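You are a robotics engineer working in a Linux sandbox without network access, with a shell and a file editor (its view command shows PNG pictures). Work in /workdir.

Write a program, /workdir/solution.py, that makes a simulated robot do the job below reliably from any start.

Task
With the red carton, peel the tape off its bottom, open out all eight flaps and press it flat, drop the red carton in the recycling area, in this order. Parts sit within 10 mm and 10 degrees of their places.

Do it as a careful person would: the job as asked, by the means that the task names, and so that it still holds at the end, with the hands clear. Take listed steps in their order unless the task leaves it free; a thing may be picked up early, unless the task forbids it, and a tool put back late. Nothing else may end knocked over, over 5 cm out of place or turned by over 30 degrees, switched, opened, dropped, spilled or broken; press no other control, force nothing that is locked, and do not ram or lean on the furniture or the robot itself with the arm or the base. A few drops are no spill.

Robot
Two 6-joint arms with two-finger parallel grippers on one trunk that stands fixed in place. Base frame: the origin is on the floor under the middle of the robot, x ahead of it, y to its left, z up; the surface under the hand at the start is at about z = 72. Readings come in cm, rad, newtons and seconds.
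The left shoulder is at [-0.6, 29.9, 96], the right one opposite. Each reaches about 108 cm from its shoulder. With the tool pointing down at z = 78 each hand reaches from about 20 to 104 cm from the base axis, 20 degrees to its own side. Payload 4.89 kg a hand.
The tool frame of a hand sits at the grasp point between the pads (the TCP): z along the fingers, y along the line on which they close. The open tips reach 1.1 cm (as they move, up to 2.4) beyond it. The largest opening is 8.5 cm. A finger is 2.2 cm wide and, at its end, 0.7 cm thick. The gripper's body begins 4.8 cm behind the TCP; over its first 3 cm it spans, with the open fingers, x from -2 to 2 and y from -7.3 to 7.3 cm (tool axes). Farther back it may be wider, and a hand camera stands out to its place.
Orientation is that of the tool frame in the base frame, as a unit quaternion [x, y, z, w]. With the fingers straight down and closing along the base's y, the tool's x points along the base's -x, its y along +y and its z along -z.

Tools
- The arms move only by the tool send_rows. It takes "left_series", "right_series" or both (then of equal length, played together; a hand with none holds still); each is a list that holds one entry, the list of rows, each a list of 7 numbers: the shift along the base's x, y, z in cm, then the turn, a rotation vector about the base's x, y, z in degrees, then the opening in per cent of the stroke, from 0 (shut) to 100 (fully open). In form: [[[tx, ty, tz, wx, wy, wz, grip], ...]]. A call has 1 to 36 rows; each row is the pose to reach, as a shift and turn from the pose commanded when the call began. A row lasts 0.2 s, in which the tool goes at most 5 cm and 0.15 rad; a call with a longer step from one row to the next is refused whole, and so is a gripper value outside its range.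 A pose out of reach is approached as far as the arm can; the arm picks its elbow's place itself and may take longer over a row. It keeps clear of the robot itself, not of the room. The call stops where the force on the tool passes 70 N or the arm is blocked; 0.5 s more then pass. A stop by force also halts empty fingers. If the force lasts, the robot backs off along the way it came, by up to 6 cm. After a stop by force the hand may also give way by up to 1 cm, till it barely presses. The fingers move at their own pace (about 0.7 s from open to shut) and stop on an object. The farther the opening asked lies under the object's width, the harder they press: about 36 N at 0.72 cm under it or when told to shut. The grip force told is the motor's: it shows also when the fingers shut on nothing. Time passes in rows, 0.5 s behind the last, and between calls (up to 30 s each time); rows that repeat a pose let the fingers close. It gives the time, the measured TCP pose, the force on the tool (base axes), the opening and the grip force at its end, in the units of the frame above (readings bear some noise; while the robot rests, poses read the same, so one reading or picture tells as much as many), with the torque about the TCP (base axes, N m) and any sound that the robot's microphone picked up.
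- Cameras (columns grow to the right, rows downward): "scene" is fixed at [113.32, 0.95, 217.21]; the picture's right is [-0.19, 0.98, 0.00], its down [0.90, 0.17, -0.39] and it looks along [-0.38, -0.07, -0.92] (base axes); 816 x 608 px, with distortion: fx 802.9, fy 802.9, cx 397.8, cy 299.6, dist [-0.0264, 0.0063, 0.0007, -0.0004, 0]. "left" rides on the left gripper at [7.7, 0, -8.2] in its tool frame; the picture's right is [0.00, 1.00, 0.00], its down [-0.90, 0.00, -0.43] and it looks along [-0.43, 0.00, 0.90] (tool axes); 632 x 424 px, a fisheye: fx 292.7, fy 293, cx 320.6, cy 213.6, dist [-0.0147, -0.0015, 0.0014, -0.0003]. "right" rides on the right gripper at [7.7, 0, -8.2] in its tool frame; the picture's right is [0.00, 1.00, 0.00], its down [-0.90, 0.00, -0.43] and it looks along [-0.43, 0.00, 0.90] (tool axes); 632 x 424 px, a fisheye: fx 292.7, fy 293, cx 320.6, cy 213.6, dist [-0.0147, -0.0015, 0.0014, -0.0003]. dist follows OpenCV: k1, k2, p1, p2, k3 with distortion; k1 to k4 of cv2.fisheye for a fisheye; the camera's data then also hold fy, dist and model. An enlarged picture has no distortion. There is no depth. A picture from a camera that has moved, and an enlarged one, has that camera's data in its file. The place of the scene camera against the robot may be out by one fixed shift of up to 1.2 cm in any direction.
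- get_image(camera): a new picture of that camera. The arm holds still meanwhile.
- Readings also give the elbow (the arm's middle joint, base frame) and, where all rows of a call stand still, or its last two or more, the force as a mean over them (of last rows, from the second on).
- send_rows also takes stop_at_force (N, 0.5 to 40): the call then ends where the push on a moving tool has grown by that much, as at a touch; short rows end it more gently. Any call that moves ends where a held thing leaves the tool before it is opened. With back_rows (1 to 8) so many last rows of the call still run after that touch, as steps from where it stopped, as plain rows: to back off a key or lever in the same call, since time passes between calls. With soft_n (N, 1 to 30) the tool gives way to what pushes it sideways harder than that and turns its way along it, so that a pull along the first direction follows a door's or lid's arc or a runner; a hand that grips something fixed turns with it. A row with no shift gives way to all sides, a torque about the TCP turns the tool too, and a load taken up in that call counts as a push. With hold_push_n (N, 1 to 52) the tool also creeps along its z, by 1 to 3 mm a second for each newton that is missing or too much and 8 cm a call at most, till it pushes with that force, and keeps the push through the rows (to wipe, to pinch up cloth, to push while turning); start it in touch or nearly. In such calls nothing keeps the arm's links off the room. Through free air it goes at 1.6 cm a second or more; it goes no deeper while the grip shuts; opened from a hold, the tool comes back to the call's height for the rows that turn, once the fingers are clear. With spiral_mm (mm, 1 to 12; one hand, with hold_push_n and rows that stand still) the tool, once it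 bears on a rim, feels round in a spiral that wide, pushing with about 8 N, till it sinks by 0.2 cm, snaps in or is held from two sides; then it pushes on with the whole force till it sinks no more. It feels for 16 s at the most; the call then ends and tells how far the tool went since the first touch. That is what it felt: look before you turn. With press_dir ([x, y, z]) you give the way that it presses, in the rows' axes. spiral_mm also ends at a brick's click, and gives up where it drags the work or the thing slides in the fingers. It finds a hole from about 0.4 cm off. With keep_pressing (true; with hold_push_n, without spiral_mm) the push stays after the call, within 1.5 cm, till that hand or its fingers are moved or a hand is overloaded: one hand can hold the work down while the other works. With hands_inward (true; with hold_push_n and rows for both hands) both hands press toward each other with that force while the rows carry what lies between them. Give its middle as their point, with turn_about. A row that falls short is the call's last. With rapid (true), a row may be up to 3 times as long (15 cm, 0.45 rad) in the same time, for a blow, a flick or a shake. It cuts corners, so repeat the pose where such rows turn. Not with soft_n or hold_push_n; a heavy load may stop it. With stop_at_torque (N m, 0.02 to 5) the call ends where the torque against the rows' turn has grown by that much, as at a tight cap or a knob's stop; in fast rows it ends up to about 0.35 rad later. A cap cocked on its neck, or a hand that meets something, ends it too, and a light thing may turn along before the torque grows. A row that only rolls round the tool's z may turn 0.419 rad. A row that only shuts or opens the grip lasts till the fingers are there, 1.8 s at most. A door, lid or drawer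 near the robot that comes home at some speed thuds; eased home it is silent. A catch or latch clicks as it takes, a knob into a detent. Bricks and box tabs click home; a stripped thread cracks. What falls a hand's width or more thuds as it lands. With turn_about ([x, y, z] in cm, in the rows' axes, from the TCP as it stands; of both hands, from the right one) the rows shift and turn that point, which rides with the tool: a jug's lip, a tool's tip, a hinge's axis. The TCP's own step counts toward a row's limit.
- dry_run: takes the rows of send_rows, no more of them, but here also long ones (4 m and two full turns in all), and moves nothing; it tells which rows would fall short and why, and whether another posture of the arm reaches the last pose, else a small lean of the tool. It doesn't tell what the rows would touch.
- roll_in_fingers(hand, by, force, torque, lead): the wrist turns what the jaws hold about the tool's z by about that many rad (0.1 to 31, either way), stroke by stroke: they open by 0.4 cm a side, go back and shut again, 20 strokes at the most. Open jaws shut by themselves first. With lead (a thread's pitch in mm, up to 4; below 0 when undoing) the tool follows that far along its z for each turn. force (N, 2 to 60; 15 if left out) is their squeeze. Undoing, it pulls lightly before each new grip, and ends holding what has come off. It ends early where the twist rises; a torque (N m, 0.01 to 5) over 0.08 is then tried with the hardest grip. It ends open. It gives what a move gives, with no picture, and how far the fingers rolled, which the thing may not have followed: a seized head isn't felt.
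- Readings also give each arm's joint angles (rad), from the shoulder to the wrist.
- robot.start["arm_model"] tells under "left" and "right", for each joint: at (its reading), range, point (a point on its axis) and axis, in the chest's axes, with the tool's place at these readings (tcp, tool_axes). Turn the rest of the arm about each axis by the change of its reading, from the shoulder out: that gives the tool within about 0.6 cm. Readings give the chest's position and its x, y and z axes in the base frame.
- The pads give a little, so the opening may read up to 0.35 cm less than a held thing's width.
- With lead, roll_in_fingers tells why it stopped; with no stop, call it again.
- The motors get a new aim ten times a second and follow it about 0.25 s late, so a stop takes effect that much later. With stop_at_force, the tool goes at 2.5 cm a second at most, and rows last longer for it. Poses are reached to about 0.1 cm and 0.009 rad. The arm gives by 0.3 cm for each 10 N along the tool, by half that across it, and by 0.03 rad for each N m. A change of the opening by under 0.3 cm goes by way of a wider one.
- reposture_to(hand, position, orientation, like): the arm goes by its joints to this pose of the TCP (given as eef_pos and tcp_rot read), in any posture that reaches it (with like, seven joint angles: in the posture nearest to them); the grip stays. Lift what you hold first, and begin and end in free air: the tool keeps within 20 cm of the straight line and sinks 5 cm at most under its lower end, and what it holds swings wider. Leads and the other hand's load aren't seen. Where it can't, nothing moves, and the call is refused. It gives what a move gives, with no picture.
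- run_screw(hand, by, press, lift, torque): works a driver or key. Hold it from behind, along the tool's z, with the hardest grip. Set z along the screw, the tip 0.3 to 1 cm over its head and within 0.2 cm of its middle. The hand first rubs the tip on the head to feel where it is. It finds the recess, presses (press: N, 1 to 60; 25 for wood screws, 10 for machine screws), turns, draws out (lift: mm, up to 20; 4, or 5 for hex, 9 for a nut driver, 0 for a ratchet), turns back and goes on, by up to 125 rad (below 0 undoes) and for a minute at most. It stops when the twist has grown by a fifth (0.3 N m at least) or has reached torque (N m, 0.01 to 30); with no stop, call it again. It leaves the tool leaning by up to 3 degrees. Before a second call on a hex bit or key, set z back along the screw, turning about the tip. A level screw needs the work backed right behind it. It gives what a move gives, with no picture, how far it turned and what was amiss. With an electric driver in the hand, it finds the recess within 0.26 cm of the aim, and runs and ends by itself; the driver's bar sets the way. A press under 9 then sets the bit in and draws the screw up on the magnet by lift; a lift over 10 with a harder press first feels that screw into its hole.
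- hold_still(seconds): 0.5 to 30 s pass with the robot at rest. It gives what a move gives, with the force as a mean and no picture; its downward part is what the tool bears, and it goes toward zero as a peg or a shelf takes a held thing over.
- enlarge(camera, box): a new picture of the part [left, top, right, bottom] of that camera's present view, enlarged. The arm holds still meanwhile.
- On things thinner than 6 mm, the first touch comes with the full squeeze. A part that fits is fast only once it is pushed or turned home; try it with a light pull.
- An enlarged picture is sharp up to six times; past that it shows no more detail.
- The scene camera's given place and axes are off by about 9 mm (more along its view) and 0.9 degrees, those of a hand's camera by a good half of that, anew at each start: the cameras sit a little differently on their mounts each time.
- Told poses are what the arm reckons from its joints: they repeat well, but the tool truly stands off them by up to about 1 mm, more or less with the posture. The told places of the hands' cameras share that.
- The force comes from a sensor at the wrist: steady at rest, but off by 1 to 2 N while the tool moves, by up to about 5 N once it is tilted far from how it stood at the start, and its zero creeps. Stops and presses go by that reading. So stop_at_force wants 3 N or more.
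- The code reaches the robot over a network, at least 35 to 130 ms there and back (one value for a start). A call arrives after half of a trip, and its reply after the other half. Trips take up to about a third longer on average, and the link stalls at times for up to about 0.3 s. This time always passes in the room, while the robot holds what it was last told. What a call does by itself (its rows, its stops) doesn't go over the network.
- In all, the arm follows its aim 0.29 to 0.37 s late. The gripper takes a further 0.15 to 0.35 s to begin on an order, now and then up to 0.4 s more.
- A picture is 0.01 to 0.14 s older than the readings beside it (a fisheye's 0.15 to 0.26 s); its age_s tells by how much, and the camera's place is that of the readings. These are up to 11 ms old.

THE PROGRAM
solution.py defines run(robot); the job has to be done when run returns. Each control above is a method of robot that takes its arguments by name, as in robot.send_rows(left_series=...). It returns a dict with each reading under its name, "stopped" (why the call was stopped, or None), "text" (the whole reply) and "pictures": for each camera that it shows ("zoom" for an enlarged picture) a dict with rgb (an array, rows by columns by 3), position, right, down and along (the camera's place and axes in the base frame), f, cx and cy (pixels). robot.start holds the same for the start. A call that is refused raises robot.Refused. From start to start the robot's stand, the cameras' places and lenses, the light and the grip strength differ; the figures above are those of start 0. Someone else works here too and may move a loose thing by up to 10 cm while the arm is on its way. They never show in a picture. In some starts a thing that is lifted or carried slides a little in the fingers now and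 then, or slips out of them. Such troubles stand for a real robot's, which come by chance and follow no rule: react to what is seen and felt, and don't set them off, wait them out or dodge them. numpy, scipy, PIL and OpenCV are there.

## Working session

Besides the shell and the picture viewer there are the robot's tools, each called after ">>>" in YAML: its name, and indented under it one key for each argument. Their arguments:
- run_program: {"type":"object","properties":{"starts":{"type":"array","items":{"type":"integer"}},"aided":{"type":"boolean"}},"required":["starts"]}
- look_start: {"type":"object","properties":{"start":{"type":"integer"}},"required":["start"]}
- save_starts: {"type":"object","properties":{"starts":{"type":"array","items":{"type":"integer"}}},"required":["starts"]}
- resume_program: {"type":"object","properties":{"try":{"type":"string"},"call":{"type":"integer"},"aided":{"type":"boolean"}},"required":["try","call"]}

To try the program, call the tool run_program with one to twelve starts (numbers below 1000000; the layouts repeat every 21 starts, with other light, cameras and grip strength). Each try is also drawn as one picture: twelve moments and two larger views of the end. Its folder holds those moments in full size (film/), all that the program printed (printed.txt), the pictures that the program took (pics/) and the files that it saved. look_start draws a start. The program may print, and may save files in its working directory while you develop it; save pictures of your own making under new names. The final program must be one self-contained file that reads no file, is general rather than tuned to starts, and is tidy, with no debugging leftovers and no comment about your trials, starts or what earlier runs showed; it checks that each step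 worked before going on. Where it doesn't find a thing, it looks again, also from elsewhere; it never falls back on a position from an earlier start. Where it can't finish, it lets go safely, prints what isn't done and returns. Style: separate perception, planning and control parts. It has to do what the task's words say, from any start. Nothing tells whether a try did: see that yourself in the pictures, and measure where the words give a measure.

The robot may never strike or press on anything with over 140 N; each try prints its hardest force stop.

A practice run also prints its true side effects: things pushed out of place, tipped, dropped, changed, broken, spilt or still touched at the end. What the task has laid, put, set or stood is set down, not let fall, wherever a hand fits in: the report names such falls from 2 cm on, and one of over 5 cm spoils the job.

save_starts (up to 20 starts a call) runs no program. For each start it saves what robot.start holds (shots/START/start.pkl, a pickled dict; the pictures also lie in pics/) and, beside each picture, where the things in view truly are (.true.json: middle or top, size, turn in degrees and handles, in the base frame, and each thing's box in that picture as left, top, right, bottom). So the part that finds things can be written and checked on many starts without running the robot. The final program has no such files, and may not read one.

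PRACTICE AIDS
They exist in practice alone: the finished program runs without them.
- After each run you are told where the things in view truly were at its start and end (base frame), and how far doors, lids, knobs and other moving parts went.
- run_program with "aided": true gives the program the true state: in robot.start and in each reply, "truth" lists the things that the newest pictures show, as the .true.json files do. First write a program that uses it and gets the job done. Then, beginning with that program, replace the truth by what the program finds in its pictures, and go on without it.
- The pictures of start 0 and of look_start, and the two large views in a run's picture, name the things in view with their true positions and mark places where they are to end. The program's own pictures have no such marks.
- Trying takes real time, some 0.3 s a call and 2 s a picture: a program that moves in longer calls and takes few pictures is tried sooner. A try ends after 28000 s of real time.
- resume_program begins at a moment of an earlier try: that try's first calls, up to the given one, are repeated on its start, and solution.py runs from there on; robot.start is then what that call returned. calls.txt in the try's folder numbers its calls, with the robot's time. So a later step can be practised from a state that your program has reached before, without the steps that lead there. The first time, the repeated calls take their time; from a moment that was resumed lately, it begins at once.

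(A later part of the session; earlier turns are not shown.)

```bash
cd /workdir; cat dev/src/c_planning.py dev/src/d_control.py
```

```text
# ============================================================== planning

Tool = namedtuple("Tool", "position axes grip")
OPEN, SHUT = 100.0, 0.0
HALF_STROKE = 4.27
SHUT_TIP, OPEN_TIP = 2.35, 1.1      # how far the fingertips reach beyond the TCP
PAD, HALF_FINGER = 0.7, 1.1         # a fingertip's thickness and half its width
CAMERA = vec(7.7, 0, -8.2)
ARM_BASES = {"left": vec(6, 42, 0), "right": vec(6, -42, 0)}
SAFE_Z = TABLE_Z + 38

BACK_FACE = LENGTH + BOARD / 2      # u of the back wall's outer face
TOP_FACE = SIDE + BOARD / 2         # v of the wall that is uppermost when the carton lies
FLAT_THICKNESS = 0.9
TAB_ROOT = 4.5                      # the tape is stuck this far up the back wall; its end is loose
TAB_ANGLE = 70.0                    # the loose end is pinched at this angle to the wall


def aimed(heading, pitch=90.0):
    """Tool axes with the fingers pointing this way, closing level, and the camera underneath."""
    s, c = sin_cos(pitch)
    return frame(c * level(heading) - s * UP, -s * level(heading) - c * UP)


def with_point(offset, point, axes, grip):
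    """The tool pose that brings a point of the hand, given in tool axes, to a place."""
    return Tool(point - axes @ offset, axes, grip)


def shifted(tool, shift):
    return tool._replace(position=tool.position + shift)


def eased(count):
    return (1 - np.cos(np.linspace(0, np.pi, count + 1)[1:])) / 2


# ---- places

def work_place(table):
    """Lying across the nook, with the bottom toward the right arm and room to fold over."""
    x, y, _ = table.nook + vec(9, -11, 0)
    return Carton(x, y, 137.0, lying=True)


def flat_place(grip_edge, heading):
    """The flat carton with the middle of its back edge at this point."""
    x, y, _ = grip_edge - level(heading) * FLAT_LENGTH / 2
    return Carton(x, y, heading, True, FLAT_SHEAR, dict.fromkeys(SHUT_CARTON, 0.0))


def pick_up_place(table):
    """Over the nook, where a finger can get under the flat carton."""
    return flat_place(table.nook + vec(-7, 7.5, 0), 132.0)


def set_down_place(table):
    """In the recycling area, with just the gripped edge still over the floor."""
    return flat_place(vec(table.corner[0] - 6.5, table.recycling_area[1], 0), 180.0)


def final_place(table):
    return flat_place(table.recycling_area - vec(FLAT_LENGTH / 2, 0, 0), 180.0)


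# ---- looking

def looking(eye, target):
    """The camera at the eye, with the target well clear of the fingers."""
    offset = target - eye
    pitch = np.degrees(np.arctan2(-offset[2], np.hypot(*offset[:2]))) + 15
    return with_point(CAMERA, eye, aimed(heading_of(offset), pitch), OPEN)


def table_view(attempt):
    """Over the table's free end, from where both of its edges stand against the floor."""
    eye = vec(70, 14, TABLE_Z + 48) + attempt * vec(4, -4, 0)
    return with_point(CAMERA, eye, aimed(70.0), OPEN)


def overview(table, hand, target, attempt=0):
    eye = table.nook + (vec(-14, 26, 50) if hand == "left" else vec(-6, -26, 52))
    return looking(eye + attempt * vec(-5, -3, 3), target)


def mouth_view(carton, attempt=0):
    """Looking through the lying carton from its bottom end."""
    place = carton.at(LENGTH / 2 + 2 * attempt, 6 + 2 * attempt, -16)
    return Tool(place, aimed(carton.heading - 90, 42), OPEN)


# ---- laying the carton on its side

GRIP_DEPTH = 5.4        # from the top left flap's hinge to the TCP
HANG_CLEARANCE = 2.0


def flap_grip_axes(carton):
    """Fingers down, leaning outward in the flap's plane if the carton is far away."""
    reach = carton.middle - ARM_BASES["right"]
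    lean = np.clip((np.hypot(*reach[:2]) - 72) * 2.5, 0, 28) * np.cos(
        np.radians(heading_of(reach) - carton.heading))
    return aimed(carton.heading, 90 - lean)


def flap_straddle(carton):
    """The open fingers on either side of the top left flap."""
    v = SIDE - 5.5 * sin_cos(carton.flaps["top left"])[0]
    place = carton.at(LENGTH / 2, v, HEIGHT - BOARD + GRIP_DEPTH)
    return Tool(place, flap_grip_axes(carton), OPEN)


def flap_closing(carton):
    """The fingers close and stand the flap straight up as they do."""
    start = flap_straddle(carton)
    shift = carton.axes[:, 1] * (SIDE - carton.local(start.position)[1])
    return [shifted(start, shift * k)._replace(grip=OPEN - 85 * k) for k in np.linspace(0, 1, 8)[1:]]


def laying_down(carton, goal):
    """Three stretches: lift till the carton hangs, turn it over the goal, and lower it onto its side.

    Hung from one top edge it touches down on the opposite bottom edge and tips about that.
    """
    diagonal = np.hypot(SIDE + TOP_FACE, HEIGHT - BOARD)
    hang_z = TABLE_Z + diagonal + GRIP_DEPTH + HANG_CLEARANCE
    axes, top_side = flap_grip_axes(carton), goal.axes[:, 2]
    start = flap_closing(carton)[-1].position
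    hung = carton.at(LENGTH / 2, 3, hang_z - TABLE_Z)
    over = goal.middle - top_side * HEIGHT / 2 + UP * (hang_z - TABLE_Z)
    spin = wrap(goal.heading - carton.heading)
    bow = vec(-5, 0, 0) * abs(spin) / 135
    lift = [Tool(start + (hung - start) * vec(k * k, k * k, k), axes, SHUT) for k in eased(10)]
    swing = [Tool(hung + (over - hung) * k + bow * np.sin(np.pi * k), turn(UP, spin * k) @ axes, SHUT)
             for k in eased(30)]
    tip = [shifted(swing[-1], -UP * drop * HANG_CLEARANCE) for drop in (0.5, 0.85, 1.0)]
    for angle in np.linspace(0, np.degrees(np.arcsin((HEIGHT - BOARD) / diagonal)), 12)[1:]:
        s, c = sin_cos(angle)
        tip.append(shifted(tip[2], diagonal * (s * top_side + (c - 1) * UP)))
    return lift, swing, tip


def holding(carton):
    """The left fingertips on the lying carton's upper wall."""
    return with_point(vec(0, 0, SHUT_TIP), carton.at(20, TOP_FACE, 10), aimed(carton.heading + 90), SHUT)


# ---- the tape

def probing(carton, face):
    """A corner of the shut fingertips on the back wall or the bottom, and the face's normal."""
    if face == "back":
        point, normal, heading, side = carton.at(BACK_FACE, -3.5, 3.5), carton.axes[:, 0], -160, -1
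    else:
        point, normal, heading, side = carton.at(24.5, -3.5, 0), -carton.axes[:, 2], -115, 1
    corner = vec(-HALF_FINGER, side * PAD, SHUT_TIP)
    return with_point(corner, point, aimed(carton.heading + heading, 50), SHUT), normal


def at_tab(carton, w, gap, grip):
    """The finger next to the back wall at this height on it, and this far off it."""
    s, c = sin_cos(TAB_ANGLE)
    tab, across, v = vec(s, 0, c), vec(c, 0, -s), vec(0, 1, 0)
    steep, slant = sin_cos(60)
    axes = carton.axes @ frame(-slant * tab - steep * v, steep * tab - slant * v)
    pad = vec(BACK_FACE + gap + PAD * c, -1.2, w) + across * HALF_STROKE * grip / OPEN
    return with_point(vec(-HALF_FINGER, 0, SHUT_TIP), carton.at(*pad), axes, grip)


def tab_approach(carton):
    """Round the corner with the tab between the fingers."""
    return [shifted(at_tab(carton, 0, 5, 45), 6 * UP), at_tab(carton, TAB_ROOT + 3.1, 4, 45)]


def tab_scoop(carton):
    """To the wall, along it under the tab, and closing while that finger stays in place."""
    slide = [at_tab(carton, TAB_ROOT + w, 0.1, 45) for w in (3.1, 0.2)]
    closing = [at_tab(carton, TAB_ROOT + 0.12, 0.1, grip) for grip in (39, 33, 27, 21, 15)]
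    return slide, closing, at_tab(carton, TAB_ROOT + 0.12, 0.1, SHUT)


def pulling(carton, root, angle):
    """The pinched tab with its root at (u, w), pointing this way (0 is along w, 90 along u)."""
    pinch = tab_scoop(carton)[2]
    spin = turn(UP, angle - TAB_ANGLE)
    lever = pinch.position - carton.at(BACK_FACE, 0, TAB_ROOT)
    return Tool(carton.at(root[0], 0, root[1]) + spin @ lever, spin @ pinch.axes, SHUT)


def round_the_corner(carton, angle, radius):
    """The piece on the back wall swung by this angle about the carton's bottom edge."""
    root = vec(BACK_FACE, -0.1) + radius * sin_cos(angle)
    return pulling(carton, root, np.interp(angle, (0, 80, 130, 190), (110, 112, 145, 150)))


def off_the_bottom(carton, peeled):
    """This much of the tape pulled off the bottom, nearly square to it."""
    return pulling(carton, vec(LENGTH - peeled, -0.4) + (TAB_ROOT + peeled) * sin_cos(190), 150)


def tape_spot(table):
    """On the bench, far enough along for the strip to trail clear of the work."""
    return vec(table.nook[0] - 11, ARM_BASES["right"][1] - 50, TABLE_Z)


# ---- the bottom flaps

def behind_flap(carton, point, slant, pitch):
    """The leading corner of one open finger at a point, the hand coming from the back wall's side."""
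    corner = vec(-HALF_FINGER, HALF_STROKE, OPEN_TIP)
    return with_point(corner, carton.at(*point), aimed(carton.heading + 180 + slant, pitch), OPEN)


def side_flap_stroke(carton, name, bias):
    """Approach, entry and sweep for a side flap.

    Freed of the tape the flap stands ajar, so a finger fits in behind its end.
    """
    upper = name == "bottom left"
    v, pitch = (0.9, 40) if upper else (-0.7, 46)
    w = bias - 0.2
    approach = [behind_flap(carton, point, 28, pitch) for point in ((33, 8, -8), (29, v, -1.5))]
    entry = [behind_flap(carton, point, slant, pitch) for point, slant in (
        ((27.2, v, w), 28), ((26.0, v, w), 28), ((25.5, 1.1 * v, w - 0.55), 28), ((24.6, 1.5 * v, -1.8), 24))]
    sweep = []
    for angle in np.linspace(70, -60, 14) if upper else np.linspace(70, -4, 9):
        s, c = sin_cos(angle)
        slant = np.interp(angle, (30, 70), (10, 20))
        if upper:
            sweep.append(behind_flap(carton, (24, SIDE - 1.9 - 6.8 * s, 0.2 - 6.8 * c), slant, pitch))
        else:
            point = (23.5, -SIDE + 6.8 * s + 1.6 * c, 0.2 - 6.8 * c)
            sweep.append(behind_flap(carton, point, slant, np.interp(angle, (30, 70), (62, 50))))
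    clear = shifted(sweep[-1], carton.axes @ (vec(6, -1, -1) if upper else vec(6, 4, -1)))
    return approach, entry, sweep + [clear, behind_flap(carton, (32, 6, -13), 30, 45)]


def end_flap_stroke(carton, name):
    """Entry and sweep for an end flap: one open finger goes in between the two and draws it out."""
    sign = 1 if name == "bottom back" else -1
    axes = aimed(carton.heading - 90 + sign * 35, 36)
    finger = vec(0, -sign * HALF_STROKE, OPEN_TIP)

    def at(inward, v, w):
        return with_point(finger, carton.at(LENGTH / 2 + sign * (LENGTH / 2 - inward), v, w), axes, OPEN)

    def behind(angle):
        s, c = sin_cos(angle)
        return at(7.4 * s + 0.6 * c, np.interp(angle, (40, 90), (-2.5, -4)), 0.5 - 7.4 * c + 0.6 * s)

    start = np.clip(carton.flaps[name], 90, 122)
    depth = 2.8 - FLAP * sin_cos(start)[1]
    entry = [at(18.2, 0, -9), at(16.2, -3, -4), at(12, -4, depth), at(8.2, -4, depth - 0.2)]
    sweep = [behind(angle) for angle in np.linspace(start + 5, -35, 17)]
    return entry, sweep + [behind(10), at(13.2, 0, -10)]


# ---- folding, pressing and carrying

def folding(carton, start):
    """The fingertips drag the upper wall over toward the back wall, till it falls."""
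    return [shifted(start, carton.axes @ (WIDTH * vec(s, c - 1, 0)))
            for s, c in map(sin_cos, np.linspace(0, 40, 15)[1:])]


def on_flat(carton, u, w, height):
    point = carton.at(u, height - TOP_FACE, w)
    return with_point(vec(0, 0, SHUT_TIP), point, aimed(carton.heading - 90), SHUT)


def smoothing(carton):
    """From over the front wall out along its top flap, which springs up when the carton falls."""
    way = [on_flat(carton, 12, 12, 16), on_flat(carton, 12, 16, 7)]
    return way + [on_flat(carton, 12, 16 + 6.5 * c, 2 + 6.5 * s) for s, c in map(sin_cos, (70, 55, 40, 25))]


def pressing_spots(carton, table):
    """(u, w) on the top flaps, the walls and the bottom flaps, where the table bears them."""
    spots = ((12, 22.5), (23, 22), (26, 8.8), (8, 8.8), (12, -5), (24, -5))
    return [(u, w) for u, w in spots if table.bears(carton.at(u, 0, w))]


def sliding(carton, hand):
    """Both open fingertips on the carton's upper face, where they can shift and turn it."""
    height = FLAT_THICKNESS if carton.shear else 2 * TOP_FACE
    if hand == "right":
        point, heading = carton.middle, carton.heading - 90
    else:
        point, heading = carton.middle + 5 * carton.axes[:, 0], carton.heading - 180
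    return with_point(vec(0, 0, OPEN_TIP), point + UP * height, aimed(heading), OPEN)


def edge_grip(carton, pitch=0.0):
    """The left fingers over and under the flat carton's back edge."""
    axes = aimed(carton.heading - 180, pitch)
    return Tool(carton.at(FLAT_LENGTH - 1.8, 0.7 - TOP_FACE, HEIGHT / 2), turn(axes[:, 2], -90) @ axes, 60.0)


# Joint angles of the left arm: wrist turned over for a level hand, and as usual.
LEVEL_POSTURE = (15, 10, 0, 120, 0, -60, -90)
USUAL_POSTURE = (0, 10, 0, 80, 90, 90, 0)


# =============================================================== control

class Setback(Exception):
    """A step did not go as planned."""


def require(condition, trouble):
    if not condition:
        raise Setback(trouble)


def rotation_between(start, end):
    return Rotation.from_matrix(end @ start.T).as_rotvec()


def interpolate(start, waypoints, step, swing):
    """Rows through the waypoints, no farther apart than a step (cm) and a swing (degrees)."""
    rows = []
    for end in waypoints:
        shift, spin = end.position - start.position, rotation_between(start.axes, end.axes)
        count = int(max(np.linalg.norm(shift) / step, np.degrees(np.linalg.norm(spin)) / swing) + 0.999)
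        for k in np.linspace(0, 1, max(count, 1) + 1)[1:]:
            axes = Rotation.from_rotvec(spin * k).as_matrix() @ start.axes
            rows.append(Tool(start.position + shift * k, axes, end.grip))
        start = end
    return rows


class Hands:
    """Moves the hands through tool poses given in the base frame, and reads their senses."""

    MAX_ROWS = 36

    def __init__(self, robot):
        self.robot, self.reading = robot, robot.start
        self.aim, self.strength = {}, {}
        for hand in ARM_BASES:
            self.aim[hand] = Tool(None, None, OPEN * min(self.width(hand) / (2 * HALF_STROKE), 1))
            self.resync(hand)

    def position(self, hand):
        return vec(*self.reading[hand + "_eef_pos"])

    def force(self, hand):
        return vec(*self.reading[hand + "_contact_force"])

    def width(self, hand):
        return self.reading[hand + "_gripper_width"]

    def squeeze(self, hand):
        return self.reading[hand + "_grip_force"]

    def photo(self, camera):
        reply = self.robot.get_image(camera=camera)
        return Photo(reply["pictures"][camera], self.reading)

    def resync(self, hand):
        """Take the measured pose for the commanded one."""
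        axes = Rotation.from_quat(self.reading[hand + "_tcp_rot"]).as_matrix()
        self.aim[hand] = Tool(self.position(hand), axes, self.aim[hand].grip)

    def send(self, rows, **options):
        """Play rows for one hand or both; returns why they were cut short, or None."""
        count = max(map(len, rows.values()))
        rows = {hand: way + way[-1:] * (count - len(way)) for hand, way in rows.items()}
        for first in range(0, count, self.MAX_ROWS):
            part = {hand: way[first:first + self.MAX_ROWS] for hand, way in rows.items()}
            series = {hand + "_series": [[self.as_row(hand, tool) for tool in way]]
                      for hand, way in part.items()}
            self.reading = self.robot.send_rows(**series, **options)
            self.aim.update({hand: way[-1] for hand, way in part.items()})
            stop = self.reading["stopped"] or ("out of reach" if "short by" in self.reading["text"] else None)
            if stop or "hold_push_n" in options:
                for hand in rows:
                    self.resync(hand)
            if stop:
                return stop
        return None

    def as_row(self, hand, tool):
        spin = np.degrees(rotation_between(self.aim[hand].axes, tool.axes))
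        return [float(value) for value in (*(tool.position - self.aim[hand].position), *spin, tool.grip)]

    def attempt(self, hand, waypoints, step=4.0, swing=7.5, **options):
        return self.send({hand: interpolate(self.aim[hand], waypoints, step, swing)}, **options)

    def move(self, hand, waypoints, step=4.0, swing=7.5, **options):
        stop = self.attempt(hand, waypoints, step, swing, **options)
        require(not stop, f"the {hand} hand was stopped: {stop}")

    def travel(self, **goals):
        """Through free air: up to a safe height, across, and down to each hand's goal."""
        rows = {}
        for hand, goal in goals.items():
            start = self.aim[hand]
            ends = [shifted(tool, UP * max(SAFE_Z - tool.position[2], 0)) for tool in (start, goal)]
            rows[hand] = interpolate(start, ends + [goal], 4.0, 7.5)
        stop = self.send(rows)
        require(not stop, f"a hand was stopped on its way: {stop}")

    def set_grip(self, hand, grip):
        self.move(hand, [self.aim[hand]._replace(grip=grip)])
        if grip == SHUT:
            self.strength[hand] = max(self.strength.get(hand, 0), self.squeeze(hand))

    def clamp(self, hand, tool):
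        """Shut at this pose, again if the first squeeze comes out weak; returns the width held."""
        self.move(hand, [tool._replace(grip=SHUT)] * 6)
        for _ in range(3):
            if self.squeeze(hand) > max(0.7 * self.strength.get(hand, 0), 9):
                break
            self.set_grip(hand, 10 + self.width(hand) / (2 * HALF_STROKE) * OPEN)
            self.set_grip(hand, SHUT)
        return self.width(hand)

    def feel(self, hand, goal, force, step):
        """Go toward the goal till the hand meets something; returns whether it did."""
        stop = self.attempt(hand, [goal], step, stop_at_force=force)
        require(not stop or "force" in stop, f"the {hand} hand was stopped: {stop}")
        return bool(stop)

    def push(self, hand, force, rows=6, **options):
        """Creep along the fingers till they push with this force."""
        self.move(hand, [self.aim[hand]] * rows, hold_push_n=force, **options)

    def land(self, hand, contact, force, rows=6, **options):
        """Come down gently on a surface expected at the contact pose, and push on it."""
        self.move(hand, [shifted(contact, 4 * UP)])
        self.feel(hand, shifted(contact, 0.3 * UP), 8, 0.5)
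        self.push(hand, force, rows, **options)
        return self.position(hand)[2] - contact.position[2]

    def lift_off(self, hand, height=4.0):
        self.move(hand, [shifted(self.aim[hand], UP * height)] * 2)
        self.resync(hand)

    def reposture(self, hand, tool, joints):
        self.reading = self.robot.reposture_to(
            hand=hand, position=tool.position.tolist(), like=np.radians(joints).tolist(),
            orientation=Rotation.from_matrix(tool.axes).as_quat().tolist())
        self.resync(hand)
        require(not self.reading["stopped"], f"the {hand} arm was stopped: {self.reading['stopped']}")
```

```bash
cd /workdir; cat dev/src/e_job.py; cat dev/fk.py
```

```text
# =================================================================== job

UPRIGHT = Carton(0, 0, 0)
GOOD_FIT = 0.78


def near(carton, goal, distance, angle):
    return (np.hypot(carton.x - goal.x, carton.y - goal.y) <= distance
            and abs(wrap(carton.heading - goal.heading)) <= angle)


class Job:
    """The steps of the task, each with its own checks and second tries."""

    def __init__(self, robot):
        self.hands = Hands(robot)
        self.table = self.carton = None

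    # ---- looking

    def see(self, cameras, shapes, flaps):
        """The carton in pictures from where the cameras now are; None if they don't show it well."""
        photos = [self.hands.photo(camera) for camera in cameras]
        carton, fit = track_carton(photos, self.carton, flaps) if self.carton else (None, 0.0)
        if fit < GOOD_FIT and shapes:
            carton, fit = search_carton(photos, shapes, flaps)
        return carton if fit >= GOOD_FIT else None

    def locate(self, shapes, flaps=TOP_FLAPS):
        """Look at the carton from above with both hands, from elsewhere if need be."""
        target = self.carton.middle if self.carton else None
        for attempt in range(3):
            if target is None or attempt:
                spot = red_spot([self.hands.photo(camera) for camera in ("right", "left", "scene")], 8.0)
                target = self.table.nook + vec(10, -10, 0) if spot is None else spot
            target = vec(target[0], target[1], TABLE_Z + 8)
            self.hands.travel(**{hand: overview(self.table, hand, target, attempt) for hand in ARM_BASES})
            carton = self.see(("left", "right"), shapes, flaps)
            if carton:
                self.carton = carton
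                return carton
        raise Setback("the red carton was not found")

    def still_there(self, cameras, tolerance=1.2):
        """A last look before touching the carton."""
        carton = self.see(cameras, (), ())
        return carton is not None and near(carton, self.carton, tolerance, 3 * tolerance)

    def survey(self):
        for attempt in range(3):
            self.hands.travel(left=table_view(attempt), right=Tool(vec(50, -35, 115), aimed(0), SHUT))
            self.table = find_table(self.hands.photo("left"))
            if self.table:
                return self.hands.set_grip("right", SHUT)
        raise Setback("the table with the recycling area was not found")

    # ---- laying the carton on its side

    def lay_down(self):
        goal = work_place(self.table)
        for _ in range(7):
            carton = self.locate((UPRIGHT, goal))
            if not carton.lying:
                self.tip_over(goal)
            elif not near(carton, goal, 2.5, 5):
                self.slide("right", goal)
            elif self.hold_down():
                return
        raise Setback("the carton could not be laid on its side")

    def tip_over(self, goal):
        hands, carton = self.hands, self.carton
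        straddle = flap_straddle(carton)
        hands.travel(right=shifted(straddle, -10 * straddle.axes[:, 2]))
        if not self.still_there(("left", "right")):
            return
        blocked = hands.feel("right", straddle, 8, 0.5)
        if not blocked and self.still_there(("left",)):
            closing = flap_closing(carton)
            hands.move("right", closing)
            if 0.1 < hands.clamp("right", closing[-1]) < 0.8:
                if not any(hands.attempt("right", way, 3.0) for way in laying_down(carton, goal)):
                    self.carton = replace(goal, flaps={**carton.flaps, "top left": -15.0})
        hands.set_grip("right", OPEN)
        hands.lift_off("right", 8)

    def slide(self, hand, goal):
        """Shift and turn the lying or flat carton under two fingertips."""
        hands, carton = self.hands, self.carton
        start, end = sliding(carton, hand), sliding(replace(goal, shear=carton.shear), hand)
        hands.travel(**{hand: shifted(start, 12 * UP)})
        if not self.still_there(("left", "right")):
            return
        if abs(hands.land(hand, start, 12)) < 1.5:
            end = shifted(end, UP * (hands.position(hand)[2] - end.position[2]))
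            hands.attempt(hand, [end], 1.0, 2.0, hold_push_n=12)
            self.carton = replace(carton, x=goal.x, y=goal.y, heading=goal.heading)
        hands.lift_off(hand)

    def hold_down(self):
        """Pin the lying carton to the table with the left hand."""
        hands, contact = self.hands, holding(self.carton)
        hands.travel(left=shifted(contact, 10 * UP), right=overview(self.table, "right", self.carton.middle, 2))
        if not self.still_there(("left", "right")):
            return False
        if abs(hands.land("left", contact, 48, 10, keep_pressing=True)) < 1.0:
            return True
        hands.lift_off("left")
        return False

    # ---- the tape

    def square_up(self):
        """Feel for the bottom and the back wall, to know the corner by the tab to a millimetre."""
        hands = self.hands
        for face in ("bottom", "back"):
            contact, normal = probing(self.carton, face)
            outside = shifted(contact, 5 * normal + 4 * UP)
            if face == "bottom":
                hands.travel(right=outside)
            else:
                corner = self.carton.axes @ vec(5, 2, -5)
                hands.move("right", [shifted(hands.aim["right"], corner), outside])
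            hands.move("right", [shifted(contact, 2 * normal)])
            require(hands.feel("right", shifted(contact, -2 * normal), 4, 0.12), f"the carton's {face} was not felt")
            self.carton = self.carton.moved(normal * np.dot(hands.position("right") - contact.position, normal))
            hands.move("right", [shifted(hands.aim["right"], 3 * normal)])

    def pinch_tab(self):
        hands = self.hands
        for _ in range(3):
            self.square_up()
            slide, closing, pinch = tab_scoop(self.carton)
            hands.move("right", tab_approach(self.carton))
            unloaded = hands.force("right")
            hands.move("right", slide[:1], 1.0)
            hands.move("right", slide[1:] + closing, 0.4)
            if hands.clamp("right", pinch) > 0.015:
                return unloaded
            hands.move("right", closing[::-1] + slide[::-1] + tab_approach(self.carton)[::-1], 1.0)
        raise Setback("the tape's loose end could not be pinched")

    def pull_tape(self, waypoints, step):
        for _ in range(4):
            stop = self.hands.attempt("right", waypoints, step)
            require(self.hands.width("right") > 0.015, "the tape slipped from the fingers")
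            if not stop:
                return
            waypoints = waypoints[-1:]
        raise Setback(f"the pull on the tape was stopped: {stop}")

    def peel_tape(self):
        unloaded, carton = self.pinch_tab(), self.carton

        def pull():
            return ((unloaded - self.hands.force("right")) @ carton.axes)[[0, 2]]

        self.pull_tape([round_the_corner(carton, 0, TAB_ROOT + 0.1)], 1.0)
        radius = TAB_ROOT + 0.1
        for angle in range(10, 191, 10):
            self.pull_tape([round_the_corner(carton, angle, radius)] * 2, 0.5)
            # Keep the tape just taut, whatever its true length to the corner.
            wanted = np.clip(0.35 * pull() @ sin_cos(angle + 90), 2, 6)
            radius += np.clip((wanted - pull() @ sin_cos(angle)) / 35, -0.2, 0.2)
        for peeled in range(5, 36, 5):
            self.pull_tape([off_the_bottom(carton, peeled)], 0.8)
            if peeled > LENGTH + 2 and np.linalg.norm(pull()) < 5:
                return
        raise Setback("the tape did not come off")

    def put_tape_aside(self):
        hands, spot = self.hands, tape_spot(self.table)
        tool = hands.aim["right"]
        over = tool._replace(position=vec(spot[0], spot[1], tool.position[2]))
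        hands.attempt("right", [over, over._replace(position=spot + 3.8 * UP)])
        hands.feel("right", over._replace(position=spot + 2.2 * UP), 3, 0.2)
        hands.set_grip("right", 45)
        hands.lift_off("right", 12)

    # ---- the flaps

    def check_flaps(self):
        """Look through the carton and take note of how its bottom flaps stand."""
        for attempt in range(2):
            self.hands.move("right", [mouth_view(self.carton, attempt)])
            carton = self.see(("right",), (), BOTTOM_FLAPS)
            if carton:
                self.carton = replace(self.carton, flaps=carton.flaps)
                return
        raise Setback("the carton's flaps could not be made out")

    def open_flaps(self):
        hands = self.hands
        hands.travel(right=mouth_view(self.carton))
        for name in ("bottom left", "bottom right", "bottom front", "bottom back"):
            for bias in (0.0, 0.35, -0.35, 0.7):
                if name in ("bottom left", "bottom right"):
                    approach, entry, sweep = side_flap_stroke(self.carton, name, bias)
                    hands.move("right", approach)
                    hands.move("right", entry, 0.4)
                else:
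                    entry, sweep = end_flap_stroke(self.carton, name)
                    hands.move("right", entry, 2.0)
                hands.move("right", sweep, 2.5)
                self.check_flaps()
                if self.carton.flaps[name] < 40:
                    break
            else:
                raise Setback(f"the {name} flap did not open")

    # ---- flattening

    def fold_flat(self):
        hands, carton = self.hands, self.carton
        hands.travel(right=overview(self.table, "right", carton.middle, 2))
        hands.push("left", 12)
        hands.attempt("left", folding(carton, hands.aim["left"]), stop_at_force=15)
        hands.lift_off("left", 8)
        self.carton = replace(flat_place(carton.at(FLAT_LENGTH - 3, 0, HEIGHT / 2), carton.heading),
                              flaps={**dict.fromkeys(SHUT_CARTON, 0.0), "top front": -45.0})
        require(self.locate((self.carton,), ("top front",)).shear, "the carton did not fold")

    def press_flat(self):
        hands, carton = self.hands, self.carton
        way = smoothing(carton)
        hands.travel(right=way[0])
        hands.move("right", way[1:])
        for u, w in pressing_spots(carton, self.table):
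            contact = on_flat(carton, u, w, FLAT_THICKNESS)
            require(hands.land("right", contact, 25) < 0.8, "the carton does not lie flat")
            hands.lift_off("right")
        self.carton = carton.bent({"top front": 0.0})

    # ---- putting it away

    def bring(self, hand, goal, distance, angle):
        """Slide the flat carton till it lies at the goal."""
        for _ in range(4):
            if near(self.locate((goal,), ()), goal, distance, angle):
                return
            self.slide(hand, goal)
        raise Setback("the flat carton could not be slid into place")

    def carry(self):
        hands, carton, goal = self.hands, self.carton, set_down_place(self.table)
        grip = edge_grip(carton)
        back = -5.5 * grip.axes[:, 2]
        above = shifted(edge_grip(carton, 45), vec(0, 3, 35))
        hands.travel(left=Tool(above.position + vec(0, 2, 4), aimed(0), SHUT))
        hands.set_grip("left", SHUT)
        hands.reposture("left", above, LEVEL_POSTURE)
        hands.move("left", [shifted(grip, back + 14 * UP), shifted(grip, back)], swing=5)
        hands.move("left", [grip], 1.0)
        hands.move("left", [grip._replace(grip=45), grip._replace(grip=30)])
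        if 0.4 < hands.clamp("left", grip) < 1.2:
            start, end = grip._replace(grip=SHUT), edge_grip(goal)._replace(grip=SHUT)
            if not (hands.attempt("left", [shifted(start, 6 * UP)], 1.0)
                    or hands.attempt("left", [shifted(end, 6 * UP)], 1.5, 3.0)
                    or hands.attempt("left", [shifted(end, 0.1 * UP)], 0.7)):
                self.carton = goal
        hands.set_grip("left", 60)
        away = shifted(hands.aim["left"], -5.5 * hands.aim["left"].axes[:, 2])
        above = Tool(away.position + vec(0, -3, 33), edge_grip(self.carton, 45).axes, 60)
        hands.move("left", [away], 1.0)
        hands.move("left", [shifted(away, 14 * UP), above], swing=5)
        hands.reposture("left", Tool(vec(48, away.position[1] - 3, SAFE_Z), aimed(0), 60), USUAL_POSTURE)

    def put_away(self):
        self.bring("right", pick_up_place(self.table), 2.0, 5)
        self.carry()
        self.bring("left", final_place(self.table), 1.5, 4)


def run(robot):
    job = Job(robot)
    steps = (job.survey, job.lay_down, job.peel_tape, job.put_tape_aside, job.open_flaps,
             job.fold_flat, job.press_flat, job.put_away)
    for step in steps:
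        try:
            step()
        except (Setback, robot.Refused) as trouble:
            print("Not done:", step.__name__, trouble)
            return
import fake,sys,numpy as np
from fake import Fake
ns={'__name__':'sol'}; import types; m=types.ModuleType('sol'); sys.modules['sol']=m; ns=m.__dict__
exec(''.join(open('/workdir/dev/src/'+f).read() for f in('a_geometry.py','b_perception.py','c_planning.py','d_control.py','e_job.py')),ns)
g=m; vec=g.vec
def go(st,d=(0,0,0),verbose=False):
    f=Fake(st,verbose); off=f.off; f.start['stopped']=None
    J,H=g.Job,g.Hands
    def see(s,cams,shapes,flaps):
        if s.carton is None: return g.Carton(72.23+off[0]+d[0],-20.35+off[1]+d[1],2.8+d[2]).bent({'top left':27})
        return s.carton.bent({k:0 for k in g.BOTTOM_FLAPS if flaps==g.BOTTOM_FLAPS})
    J.see=see; H.photo=lambda s,c:None; g.find_table=lambda p:g.Table(vec(60.5,38,72)+off); g.red_spot=lambda p,h:vec(72+d[0],-20+d[1],80)+off
    H.clamp=lambda s,h,t:(s.move(h,[t._replace(grip=0)]),0.5)[1]; H.width=lambda s,h:8.54 if not hasattr(s,'aim') or len(s.aim)<2 else 0.3
    def feel(s,h,goal,force,step):
        if force==4: goal=goal._replace(position=(goal.position+s.aim[h].position)/2)
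        s.attempt(h,[goal],step); return force==4
    H.feel=feel
    o=f.send_rows
    def sr(**k):
        import traceback,io,contextlib
        b=io.StringIO()
        with contextlib.redirect_stdout(b): r=o(**k)
        if b.getvalue(): print('/'.join('%s:%d'%(x.name,x.lineno) for x in traceback.extract_stack() if x.filename=='<string>' and x.name not in('send','attempt','move','run'))[-42:].ljust(42),b.getvalue().strip())
        return r
    f.send_rows=sr; g.run(f); print('time',round(f.t),'calls',f.n)
if __name__=='__main__':
    for st in sys.argv[1:]: print('START',st); go(int(st))
```

```bash
cd /workdir/dev; cat fake.py; cat kin.py | head -80; cat P.py; cat pr.sh; sed -n 1,200p base.py | grep -n "def true_pose" -A40
```

```text
from L import *
def seg_d(a,b,c,d):
    t=np.linspace(0,1,12)[:,None]; P=a+(b-a)*t; v=d-c
    s=np.clip((P-c)@v/max(v@v,1e-9),0,1)[:,None]
    return np.linalg.norm(P-c-s*v,axis=1).min()
def caps(arm,q):
    p,R,P,X=arm.fk(q); z=R[:,2]; y=R[:,1]; x=R[:,0]; C=p-24.2*z
    o=unit(P[4]-P[3]); e=unit(C-P[4])
    return {'upper':(P[1],P[2]+13.1*o,5.5),'elbow':(P[2]+2*o,P[2]+14*o,6),'fore':(P[2],P[3],4.2),'w1':(P[3]-2*o,P[4],4.5),'w2':(P[4]-e,C,4.5),
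      'w3':(C-2*z,p-11*z,4.3),'body':(p-7*z-4.3*y,p-7*z+4.3*y,2.2),'fing':(p-5*z,p+1.3*z,1.1),'cam':(p+7.7*x-8.2*z,p+8.7*x-10.5*z,2.3)}
class Refused(Exception): pass
class Fake:
    Refused=Refused
    def __init__(s,start,verbose=True):
        s.start=pickle.load(open(f'/workdir/shots/{start}/start.pkl','rb')); s.verbose=verbose
        T={}
        for c in ['scene','left','right']:
            for t in json.load(open(f'/workdir/shots/{start}/pics/000_{c}.true.json'))['things']: T[t['name']]=t
        s.start['truth']=list(T.values()); s.off=A(*T['recycling area']['top'])-A(88.5,12,72)
        s.arm={h:Arm(s.start['arm_model'][h]) for h in('left','right')}; s.q={h:s.arm[h].q0.copy() for h in s.arm}
        s.cmd={h:(A(*s.start[h+'_eef_pos']),Rot.from_quat(s.start[h+'_tcp_rot']).as_matrix()) for h in s.arm}; s.t=0; s.n=0; s.g={h:100 for h in s.arm}
    def at(s,spec):
        for h,(p,R) in spec.items():
            s.q[h],e=s.arm[h].follow(p,R,s.q[h]); s.cmd[h]=(p,R)
        s.start=s.rep(); return s
    def rep(s):
        r=dict(s.start); r['text']=''; r['time']=s.t; r['truth']=None
        for h in s.arm:
            p,R,_,_=s.arm[h].fk(s.q[h]); r[h+'_eef_pos']=list(p); r[h+'_tcp_rot']=list(Rot.from_matrix(R).as_quat()); r[h+'_gripper_width']=s.g[h]*0.085
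            r[h+'_joint angles']=list(np.insert(s.q[h],2,0))
        return r
    def clear(s):
        K={h:caps(s.arm[h],s.q[h]) for h in s.arm}; o=s.off; out={}
        out['arms']=min((seg_d(a[0],a[1],b[0],b[1])-a[2]-b[2],i+'/'+j) for i,a in K['left'].items() for j,b in K['right'].items())
        out['pole']=min((min(np.linalg.norm(P-np.clip(P,A(59.5,37.5,0)+o,A(120,42,250)+o)) for P in np.linspace(a[0],a[1],14))-a[2],i) for i,a in K['left'].items())
        for h in K:
            out[h[0]+'tab']=min((min(np.linalg.norm(P-np.clip(P,lo+o,hi+o)) for P in np.linspace(a[0],a[1],5) for lo,hi in((A(40,-150,40),A(60,-7,72)),(A(60,-150,40),A(113,38,72))))-a[2],i) for i,a in K[h].items() if i!='fing')
            out[h[0]+'self']=min((seg_d(K[h][i][0],K[h][i][1],K[h][j][0],K[h][j][1])-K[h][i][2]-K[h][j][2],i+'/'+j) for i in('fore','upper') for j in('w3','body','cam'))
            lo,hi=A(-20,-55,70),A(20,55,80)
            out[h[0]+'plate']=min((min(np.linalg.norm(P-np.clip(P,lo,hi)) for P in np.linspace(a[0],a[1],6))-a[2],i) for i,a in K[h].items() if i not in('upper','elbow'))
            lo,hi=A(86,-120,72)+o,A(113,-36,100)+o
            out[h[0]+'box']=min((min(np.linalg.norm(P-np.clip(P,lo,hi)) for P in np.linspace(a[0],a[1],5))-a[2],i) for i,a in K[h].items())
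        return out
    def send_rows(s,left_series=None,right_series=None,**kw):
        S={h:v[0] for h,v in(('left',left_series),('right',right_series)) if v}; s.n+=1
        n=len(next(iter(S.values()))); worst={}; err={h:0 for h in S}; dq={h:0 for h in S}; sing={h:9 for h in S}; new={}
        for k in range(n):
            for h in S:
                r=np.array(S[h][k]); p=s.cmd[h][0]+r[:3]; R=Rot.from_rotvec(np.radians(r[3:6])).as_matrix()@s.cmd[h][1]
                q,e=s.arm[h].follow(p,R,s.q[h]); dq[h]=max(dq[h],np.abs(q-s.q[h]).max()); s.q[h]=q; err[h]=max(err[h],e); new[h]=(p,R); s.g[h]=r[6]
                sing[h]=min(sing[h],abs(np.sin(q[4])))
            if k%2==0 or k==n-1:
                for a,v in s.clear().items(): worst[a]=min(worst.get(a,(999,'')),v)
        s.cmd.update(new); s.t+=0.2*n+0.6
        bad=any(e>2e-3 for e in err.values()) or any(v[0]<3 for v in worst.values()) or any(v>0.4 for v in dq.values()) or any(v<0.25 for v in sing.values())
        if s.verbose or bad:
            print('  !!' if bad else '    ','call',s.n,*['%s q%s err%.3f dq%.2f s%.2f'%(h[0],np.round(np.degrees(s.q[h])).astype(int),err[h],dq[h],sing[h]) for h in S],*['%s=%.0f(%s)'%(a,*v) for a,v in worst.items() if v[0]<6])
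        return s.rep()
    def reposture_to(s,hand,position,orientation,like=None):
        R=Rot.from_quat(orientation).as_matrix(); q0=s.q[hand] if like is None else np.array(like)[[0,1,3,4,5,6]]
        q,e=s.arm[hand].ik(A(*position),R,q0,200); s.q[hand]=q; s.cmd[hand]=(A(*position),R); s.n+=1
        print('  !!' if e>2e-3 else '    ','call',s.n,'reposture',np.round(np.degrees(q)),'err%.3f'%e); return s.rep()
    def get_image(s,**k): return s.rep()
    enlarge=get_image; hold_still=get_image
if __name__=='__main__':
    import sys
    ns={}; exec(open('/workdir/solution.py').read(),ns); ns['Bot'].show=lambda s,tag='':print(tag) if tag else None
    for st in sys.argv[1:]: print('START',st); ns['run'](Fake(int(st)).at(ns['FAKE_AT']() if 'FAKE_AT' in ns else {}))
class Arm:
    IDX=[0,1,3,4,5,6]
    def __init__(s,m):
        i=s.IDX
        s.q0=np.array(m['at'])[i]; s.lim=np.array(m['range'])[i]
        s.pt=np.array(m['point'])[i]+[0,0,96]; s.ax=np.array(m['axis'])[i]; s.ax/=np.linalg.norm(s.ax,axis=1)[:,None]
        s.tcp=np.array(m['tcp'])+[0,0,96]; s.R0=Rot.from_matrix(np.array(m['tool_axes']).T).as_matrix()
    def fk(s,q):
        R=np.eye(3); t=np.zeros(3); P=[];X=[]
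        Rs=Rot.from_rotvec(s.ax*(q-s.q0)[:,None]).as_matrix()
        for k in range(6):
            P.append(R@s.pt[k]+t); X.append(R@s.ax[k])
            t=t+R@(s.pt[k]-Rs[k]@s.pt[k]); R=R@Rs[k]
        return R@s.tcp+t,R@s.R0,np.array(P),np.array(X)
    def ik(s,p,R,q,n=30):
        q=q.copy()
        for _ in range(n):
            p1,R1,P,X=s.fk(q)
            e=np.r_[(p-p1)/30,Rot.from_matrix(R@R1.T).as_rotvec()]
            if np.linalg.norm(e)<1e-4: break
            J=np.r_[np.cross(X,p1-P).T/30,X.T]
            d=J.T@np.linalg.solve(J@J.T+1e-4*np.eye(6),e)
            q=np.clip(q+d*min(1,0.3/np.abs(d).max()),s.lim[:,0],s.lim[:,1])
        return q,np.linalg.norm(e)
    def follow(s,p,R,q):
        p0,R0,_,_=s.fk(q); rv=Rot.from_matrix(R@R0.T).as_rotvec()
        n=int(max(1,np.linalg.norm(p-p0)/5,np.linalg.norm(rv)/0.15))
        worst=0
        for k in range(1,n+1):
            q,e=s.ik(p0+(p-p0)*k/n,Rot.from_rotvec(rv*k/n).as_matrix()@R0,q); worst=max(worst,e)
        return q,worst
import pickle,json,glob,time,sys
exec(open('/workdir/dev/src/a_geometry.py').read()); exec(open('/workdir/dev/src/b_perception.py').read())
np.set_printoptions(precision=2,suppress=True,linewidth=200)
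def start(i):
    s=pickle.load(open(f'/workdir/shots/{i}/start.pkl','rb')); T={}
    for c in ['scene','left','right']:
        for t in json.load(open(f'/workdir/shots/{i}/pics/000_{c}.true.json'))['things']: T[t['name']]=t
    off=vec(*T['recycling area']['top'])[:2]-(88.5,12)
    return s,off,Carton(72.23+off[0],-20.35+off[1],2.8).bent({'top right':51,'top left':27,'top front':-53,'top back':-29})
def overlay(photo,C,size=360):
    target=C.middle+UP*(0 if C.shear else 10); v=View(photo,target,size)
    a,b=np.meshgrid(*[(np.arange(size)-size/2)/v.focal]*2); rays=np.stack([a,b,np.ones_like(a)],-1)@v.axes.T
    im=np.clip(cv2.remap(photo.image,project(photo.picture,v.position+rays),None,cv2.INTER_LINEAR)*1.3,0,255).astype(np.uint8)
    im2=np.stack([127+100*v.card+0*v.red,127+100*v.card-200*v.red,127+100*v.card-200*v.red],-1).clip(0,255).astype(np.uint8)
    m,r=v.masks(*placed(C,outline(C)))
    for I in(im,im2):
        cv2.drawContours(I,cv2.findContours(m,cv2.RETR_LIST,cv2.CHAIN_APPROX_NONE)[0],-1,(0,255,0)); cv2.drawContours(I,cv2.findContours(r,cv2.RETR_LIST,cv2.CHAIN_APPROX_NONE)[0],-1,(0,200,255))
    return np.vstack([im,im2])
def save(ims,cols=5):
    ims=ims+[ims[0]*0]*(-len(ims)%cols); cv2.imwrite('/workdir/v/m.jpg',np.vstack([np.hstack(ims[i:i+cols]) for i in range(0,len(ims),cols)])[...,::-1])
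#!/bin/bash
d=${2:-$(ls -d /workdir/runs/*/ | tail -1)}; cat $d/printed.txt | sed 's/red carton //g; s/  */ /g; s/np.float64//g' | cut -c1-${1:-240} | grep -v '^\.\.\.' | grep -v '^ NOTE .*stopped in row'
9:def true_pose(b,cams=('scene',),guess=None):
10-    """frame of the right wall (u along it)"""
11-    if type(b.r).__name__=='Fake': return guess
12-    T={}
13-    for c in cams:
14-        r=b.pic(c); tr(r); T.update({x['name']:x for x in r['truth'] or []})
15-    for n,v in (('red carton side panel',-9.65),('red carton far side panel',9.65)):
16-        if n in T:
17-            t=T[n]; w=unit(t['axis']); u=unit(A(*t['centre'])-t['pivot']); u=unit(rot(w,-np.sign(v)*0.66)@u); R=frame(w,x=u)
18-            C=Pose(A(*t['centre'])-R@A(13.25,v,8.8),R)
19-            if v>0:
20-                a=np.radians(t['now']); C=C.moved(-R@A(19*np.sin(a),19*(np.cos(a)-1),0))
21-            print('   pose',C.O,'u',R[:,0],'w',R[:,2],'mid',C(13.25,0,8.8),'psi %.1f'%ang(-R[:,2])); return C
22-    return guess
23-def lying(mid,psi):
24-    R=frame(-hd(psi),x=hd(psi-90)); return Pose(A(mid[0],mid[1],72)-R@A(13.25,-9.8,8.8),R)
25-def upright(mid,yaw):
26-    R=rot(Z,yaw); return Pose(A(mid[0],mid[1],72)-R@A(13.25,0,0),R)
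27-def probe(b,h,xy):
28-    b.go(h,A(*xy,77),DOWN,0); b.grip(h,0)
29-    b.rows({h:b.path(h,[(A(*xy,72.5),None,0)],v=0.2)},stop_at_force=5); b.show('probe')
30-    b.go(h,A(*xy,85))
31-def s1(b,C,mid,psi):
32-    h='right'; R=C.R@DOWN
33-    b.way(h,[(C(13.25,7.5,34),R,100),(C(13.25,7.5,22.8),None,None)])
34-    b.way(h,[(C(13.25,7.5+2.15*k/8,22.8),None,100-12.5*k) for k in range(1,9)]+[(None,None,0)]*3); b.show('flap held')
35-    def hand(C,a):
36-        Q=C.R@rot([1,0,0],a); return C(13.25,9.65,17.4)+Q@A(0,0,5.4),Q@DOWN,0
37-    m0=C(13.25,0,0)[:2]; y0=ang(C.R[:,0]); d=(psi-90-y0)%360; m1=A(*mid)+18.5*hd(psi)[:2]
38-    way=[hand(upright(m0+(m1-m0)*k,y0+d*k).moved(0.2*Z),0) for k in np.linspace(0,1,28)]
39-    b.way(h,way); b.show('turned'); true_pose(b)
40-    C1=upright(m1,psi-90); way=[]
41-    for t in np.linspace(0,90,19)[1:]:
42-        Ct=C1.about(C1(0,-9.8,0),rot(C1.R[:,0],t)).moved(0.1*Z); way.append(hand(Ct,-t))
43-    b.way(h,way+[hand(lying(mid,psi),-90)],v=2); b.show('tipped'); true_pose(b); Ct=lying(mid,psi)
44-    b.grip(h,60)
45-    b.way(h,[(b.p[h]+1.5*Z+Ct.R[:,2]*4,None,None),(b.p[h]+12*Z+Ct.R[:,2]*5,None,None)])
46-def tab_hand(phi,beta):
47-    f=np.radians(phi); t=A(np.sin(f),0,np.cos(f)); n=A(np.cos(f),0,-np.sin(f)); be=np.radians(beta)
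48-    z=-t*np.cos(be)-A(0,1,0)*np.sin(be); x=t*np.sin(be)-A(0,1,0)*np.cos(be)
49-    return frame(z,x=x),n
```

```bash
cd /workdir/dev; time python3 fk.py 0 1 2 2>&1 | cut -c1-220
```

```text
START 0
survey:909/travel:812                      !! call 1 l q[ 6 27 60 87 90 76] err0.000 dq0.09 s1.00 r q[-8 -9 97 88 90 -8] err0.000 dq0.06 s1.00 pole=-4(w1)
survey:912/set_grip:816                    !! call 2 r q[-8 -9 97 88 90 -8] err0.000 dq0.00 s1.00 pole=-4(w1)
lay_down:920/locate:895/travel:812         !! call 3 l q[ 11  -8 102 118  67 -40] err0.000 dq0.12 s0.92 r q[ -2   3  86  98  83 -37] err0.000 dq0.09 s0.99 pole=-4(w1)
open_flaps:1063/check_flaps:1043           !! call 64 r q[-35   8 148 164  43 -78] err0.048 dq0.22 s0.68 rself=4(upper/w3)
open_flaps:1063/check_flaps:1043           !! call 68 r q[-35   8 148 164  43 -78] err0.048 dq0.22 s0.68 rself=4(upper/w3)
open_flaps:1061                            !! call 69 r q[ -8  49 126 227  74 -12] err0.000 dq0.35 s0.69 rtab=3(cam) rself=4(fore/w3) rplate=5(w1)
open_flaps:1062                            !! call 70 r q[-22  42 148 239  63 -22] err0.000 dq0.06 s0.87 rtab=3(cam) rself=4(fore/w3)
open_flaps:1061                            !! call 72 r q[-12  35 127 156  36 -97] err0.000 dq0.17 s0.59 rtab=3(cam)
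open_flaps:1062                            !! call 73 r q[ -30   20  132  125   41 -125] err0.000 dq0.11 s0.59 rtab=3(cam)
     call 116 reposture [  19.   17.   81.  -41.  -70. -111.] err0.000
put_away:1128/carry:1122                   !! call 125 l q[  34   52  128   90 -124  -90] err0.000 dq0.02 s0.82 lself=6(fore/w3) lplate=-0(w3)
put_away:1128/carry:1123                   !! call 126 l q[  32   13   88  -38 -112  -66] err0.000 dq0.25 s0.82 lself=6(fore/w3) lplate=-0(w3)
     call 127 reposture [24.  4. 92. 96. 90. 24.] err0.000
away:1129/bring:1097/locate:895/travel:812 !! call 135 l q[ 13  -7 102 126  92   3] err0.000 dq0.52 s1.00 r q[ -9  -6  96 110  58 -56] err0.000 dq0.11 s0.85 pole=2(w1)
time 288 calls 135
START 1
open_flaps:1061                            !! call 69 r q[  6  49 128 231  85  -3] err0.000 dq0.37 s0.77 rtab=3(cam) rself=4(fore/w3) rplate=4(w2)
open_flaps:1062                            !! call 70 r q[ -4  44 151 248  77  -9] err0.000 dq0.05 s0.93 rtab=3(cam) rself=4(fore/w3) rplate=5(w2)
open_flaps:1061                            !! call 72 r q[  0  38 132 180  37 -77] err0.000 dq0.18 s0.59 rtab=3(cam)
open_flaps:1062                            !! call 73 r q[ -20   18  143  145   38 -109] err0.000 dq0.16 s0.59 rtab=3(cam) rself=6(fore/w3)
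     call 116 reposture [   7.    4.   97.  -42.  -62. -122.] err0.000
put_away:1128/carry:1116                   !! call 122 l q[  16   42  143   94 -106  -90] err0.000 dq0.07 s0.75 lplate=0(w3)
put_away:1128/carry:1117                   !! call 123 l q[  16   54  139  103 -106  -90] err0.000 dq0.03 s0.96 lplate=0(w3)
put_away:1128/carry:1119/set_grip:816      !! call 124 l q[  16   54  139  103 -106  -90] err0.000 dq0.00 s0.96 lplate=0(w3)
put_away:1128/carry:1122                   !! call 125 l q[  21   57  145  112 -111  -90] err0.000 dq0.02 s0.94 lplate=-4(w3)
put_away:1128/carry:1123                   !! call 126 l q[  21   -3  105  -34 -105  -75] err0.000 dq0.31 s0.93 lplate=-4(w3)
     call 127 reposture [ 12.  -4. 100.  96.  90.  12.] err0.000
time 289 calls 135
START 2
survey:909/travel:812                      !! call 1 l q[ 6 27 60 87 90 76] err0.000 dq0.09 s1.00 r q[-8 -9 97 88 90 -8] err0.000 dq0.06 s1.00 pole=-4(w1)
survey:912/set_grip:816                    !! call 2 r q[-8 -9 97 88 90 -8] err0.000 dq0.00 s1.00 pole=-4(w1)
lay_down:920/locate:895/travel:812         !! call 3 l q[ 10  -2  96 118  67 -42] err0.000 dq0.12 s0.92 r q[ -2   9  78  97  83 -37] err0.000 dq0.09 s0.99 pole=-4(w1)
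lay_down:925/hold_down:961/travel:812      !! call 14 l q[  31   54   26   79   90 -102] err0.108 dq0.39 s0.92 r q[-10  -6  85  88  79 -50] err0.000 dq0.07 s0.98
open_flaps:1061                            !! call 69 r q[ -7  50 118 220  75 -11] err0.000 dq0.31 s0.71 rtab=3(cam) rself=4(fore/w3)
open_flaps:1062                            !! call 70 r q[-19  41 140 231  65 -19] err0.000 dq0.06 s0.89 rtab=3(cam) rself=4(fore/w3)
open_flaps:1061                            !! call 72 r q[-11  38 119 153  36 -95] err0.000 dq0.18 s0.59 rtab=3(cam)
open_flaps:1062                            !! call 73 r q[ -27   25  124  125   40 -120] err0.000 dq0.10 s0.59 rtab=3(cam)
     call 116 reposture [  17.   23.   73.  -44.  -69. -113.] err0.000
     call 127 reposture [24.  4. 92. 96. 90. 24.] err0.000
away:1129/bring:1097/locate:895/travel:812 !! call 135 l q[-137  -74   50  -49   73  175] err3.219 dq2.82 s0.81 r q[ -8   1  90 111  58 -55] err0.000 dq0.11 s0.85 pole=3(fore) ltab=-4(w1) lself=-7(upper/w3)
time 288 calls 135
real	0m12.671s
user	0m12.782s
sys	0m0.067s
```

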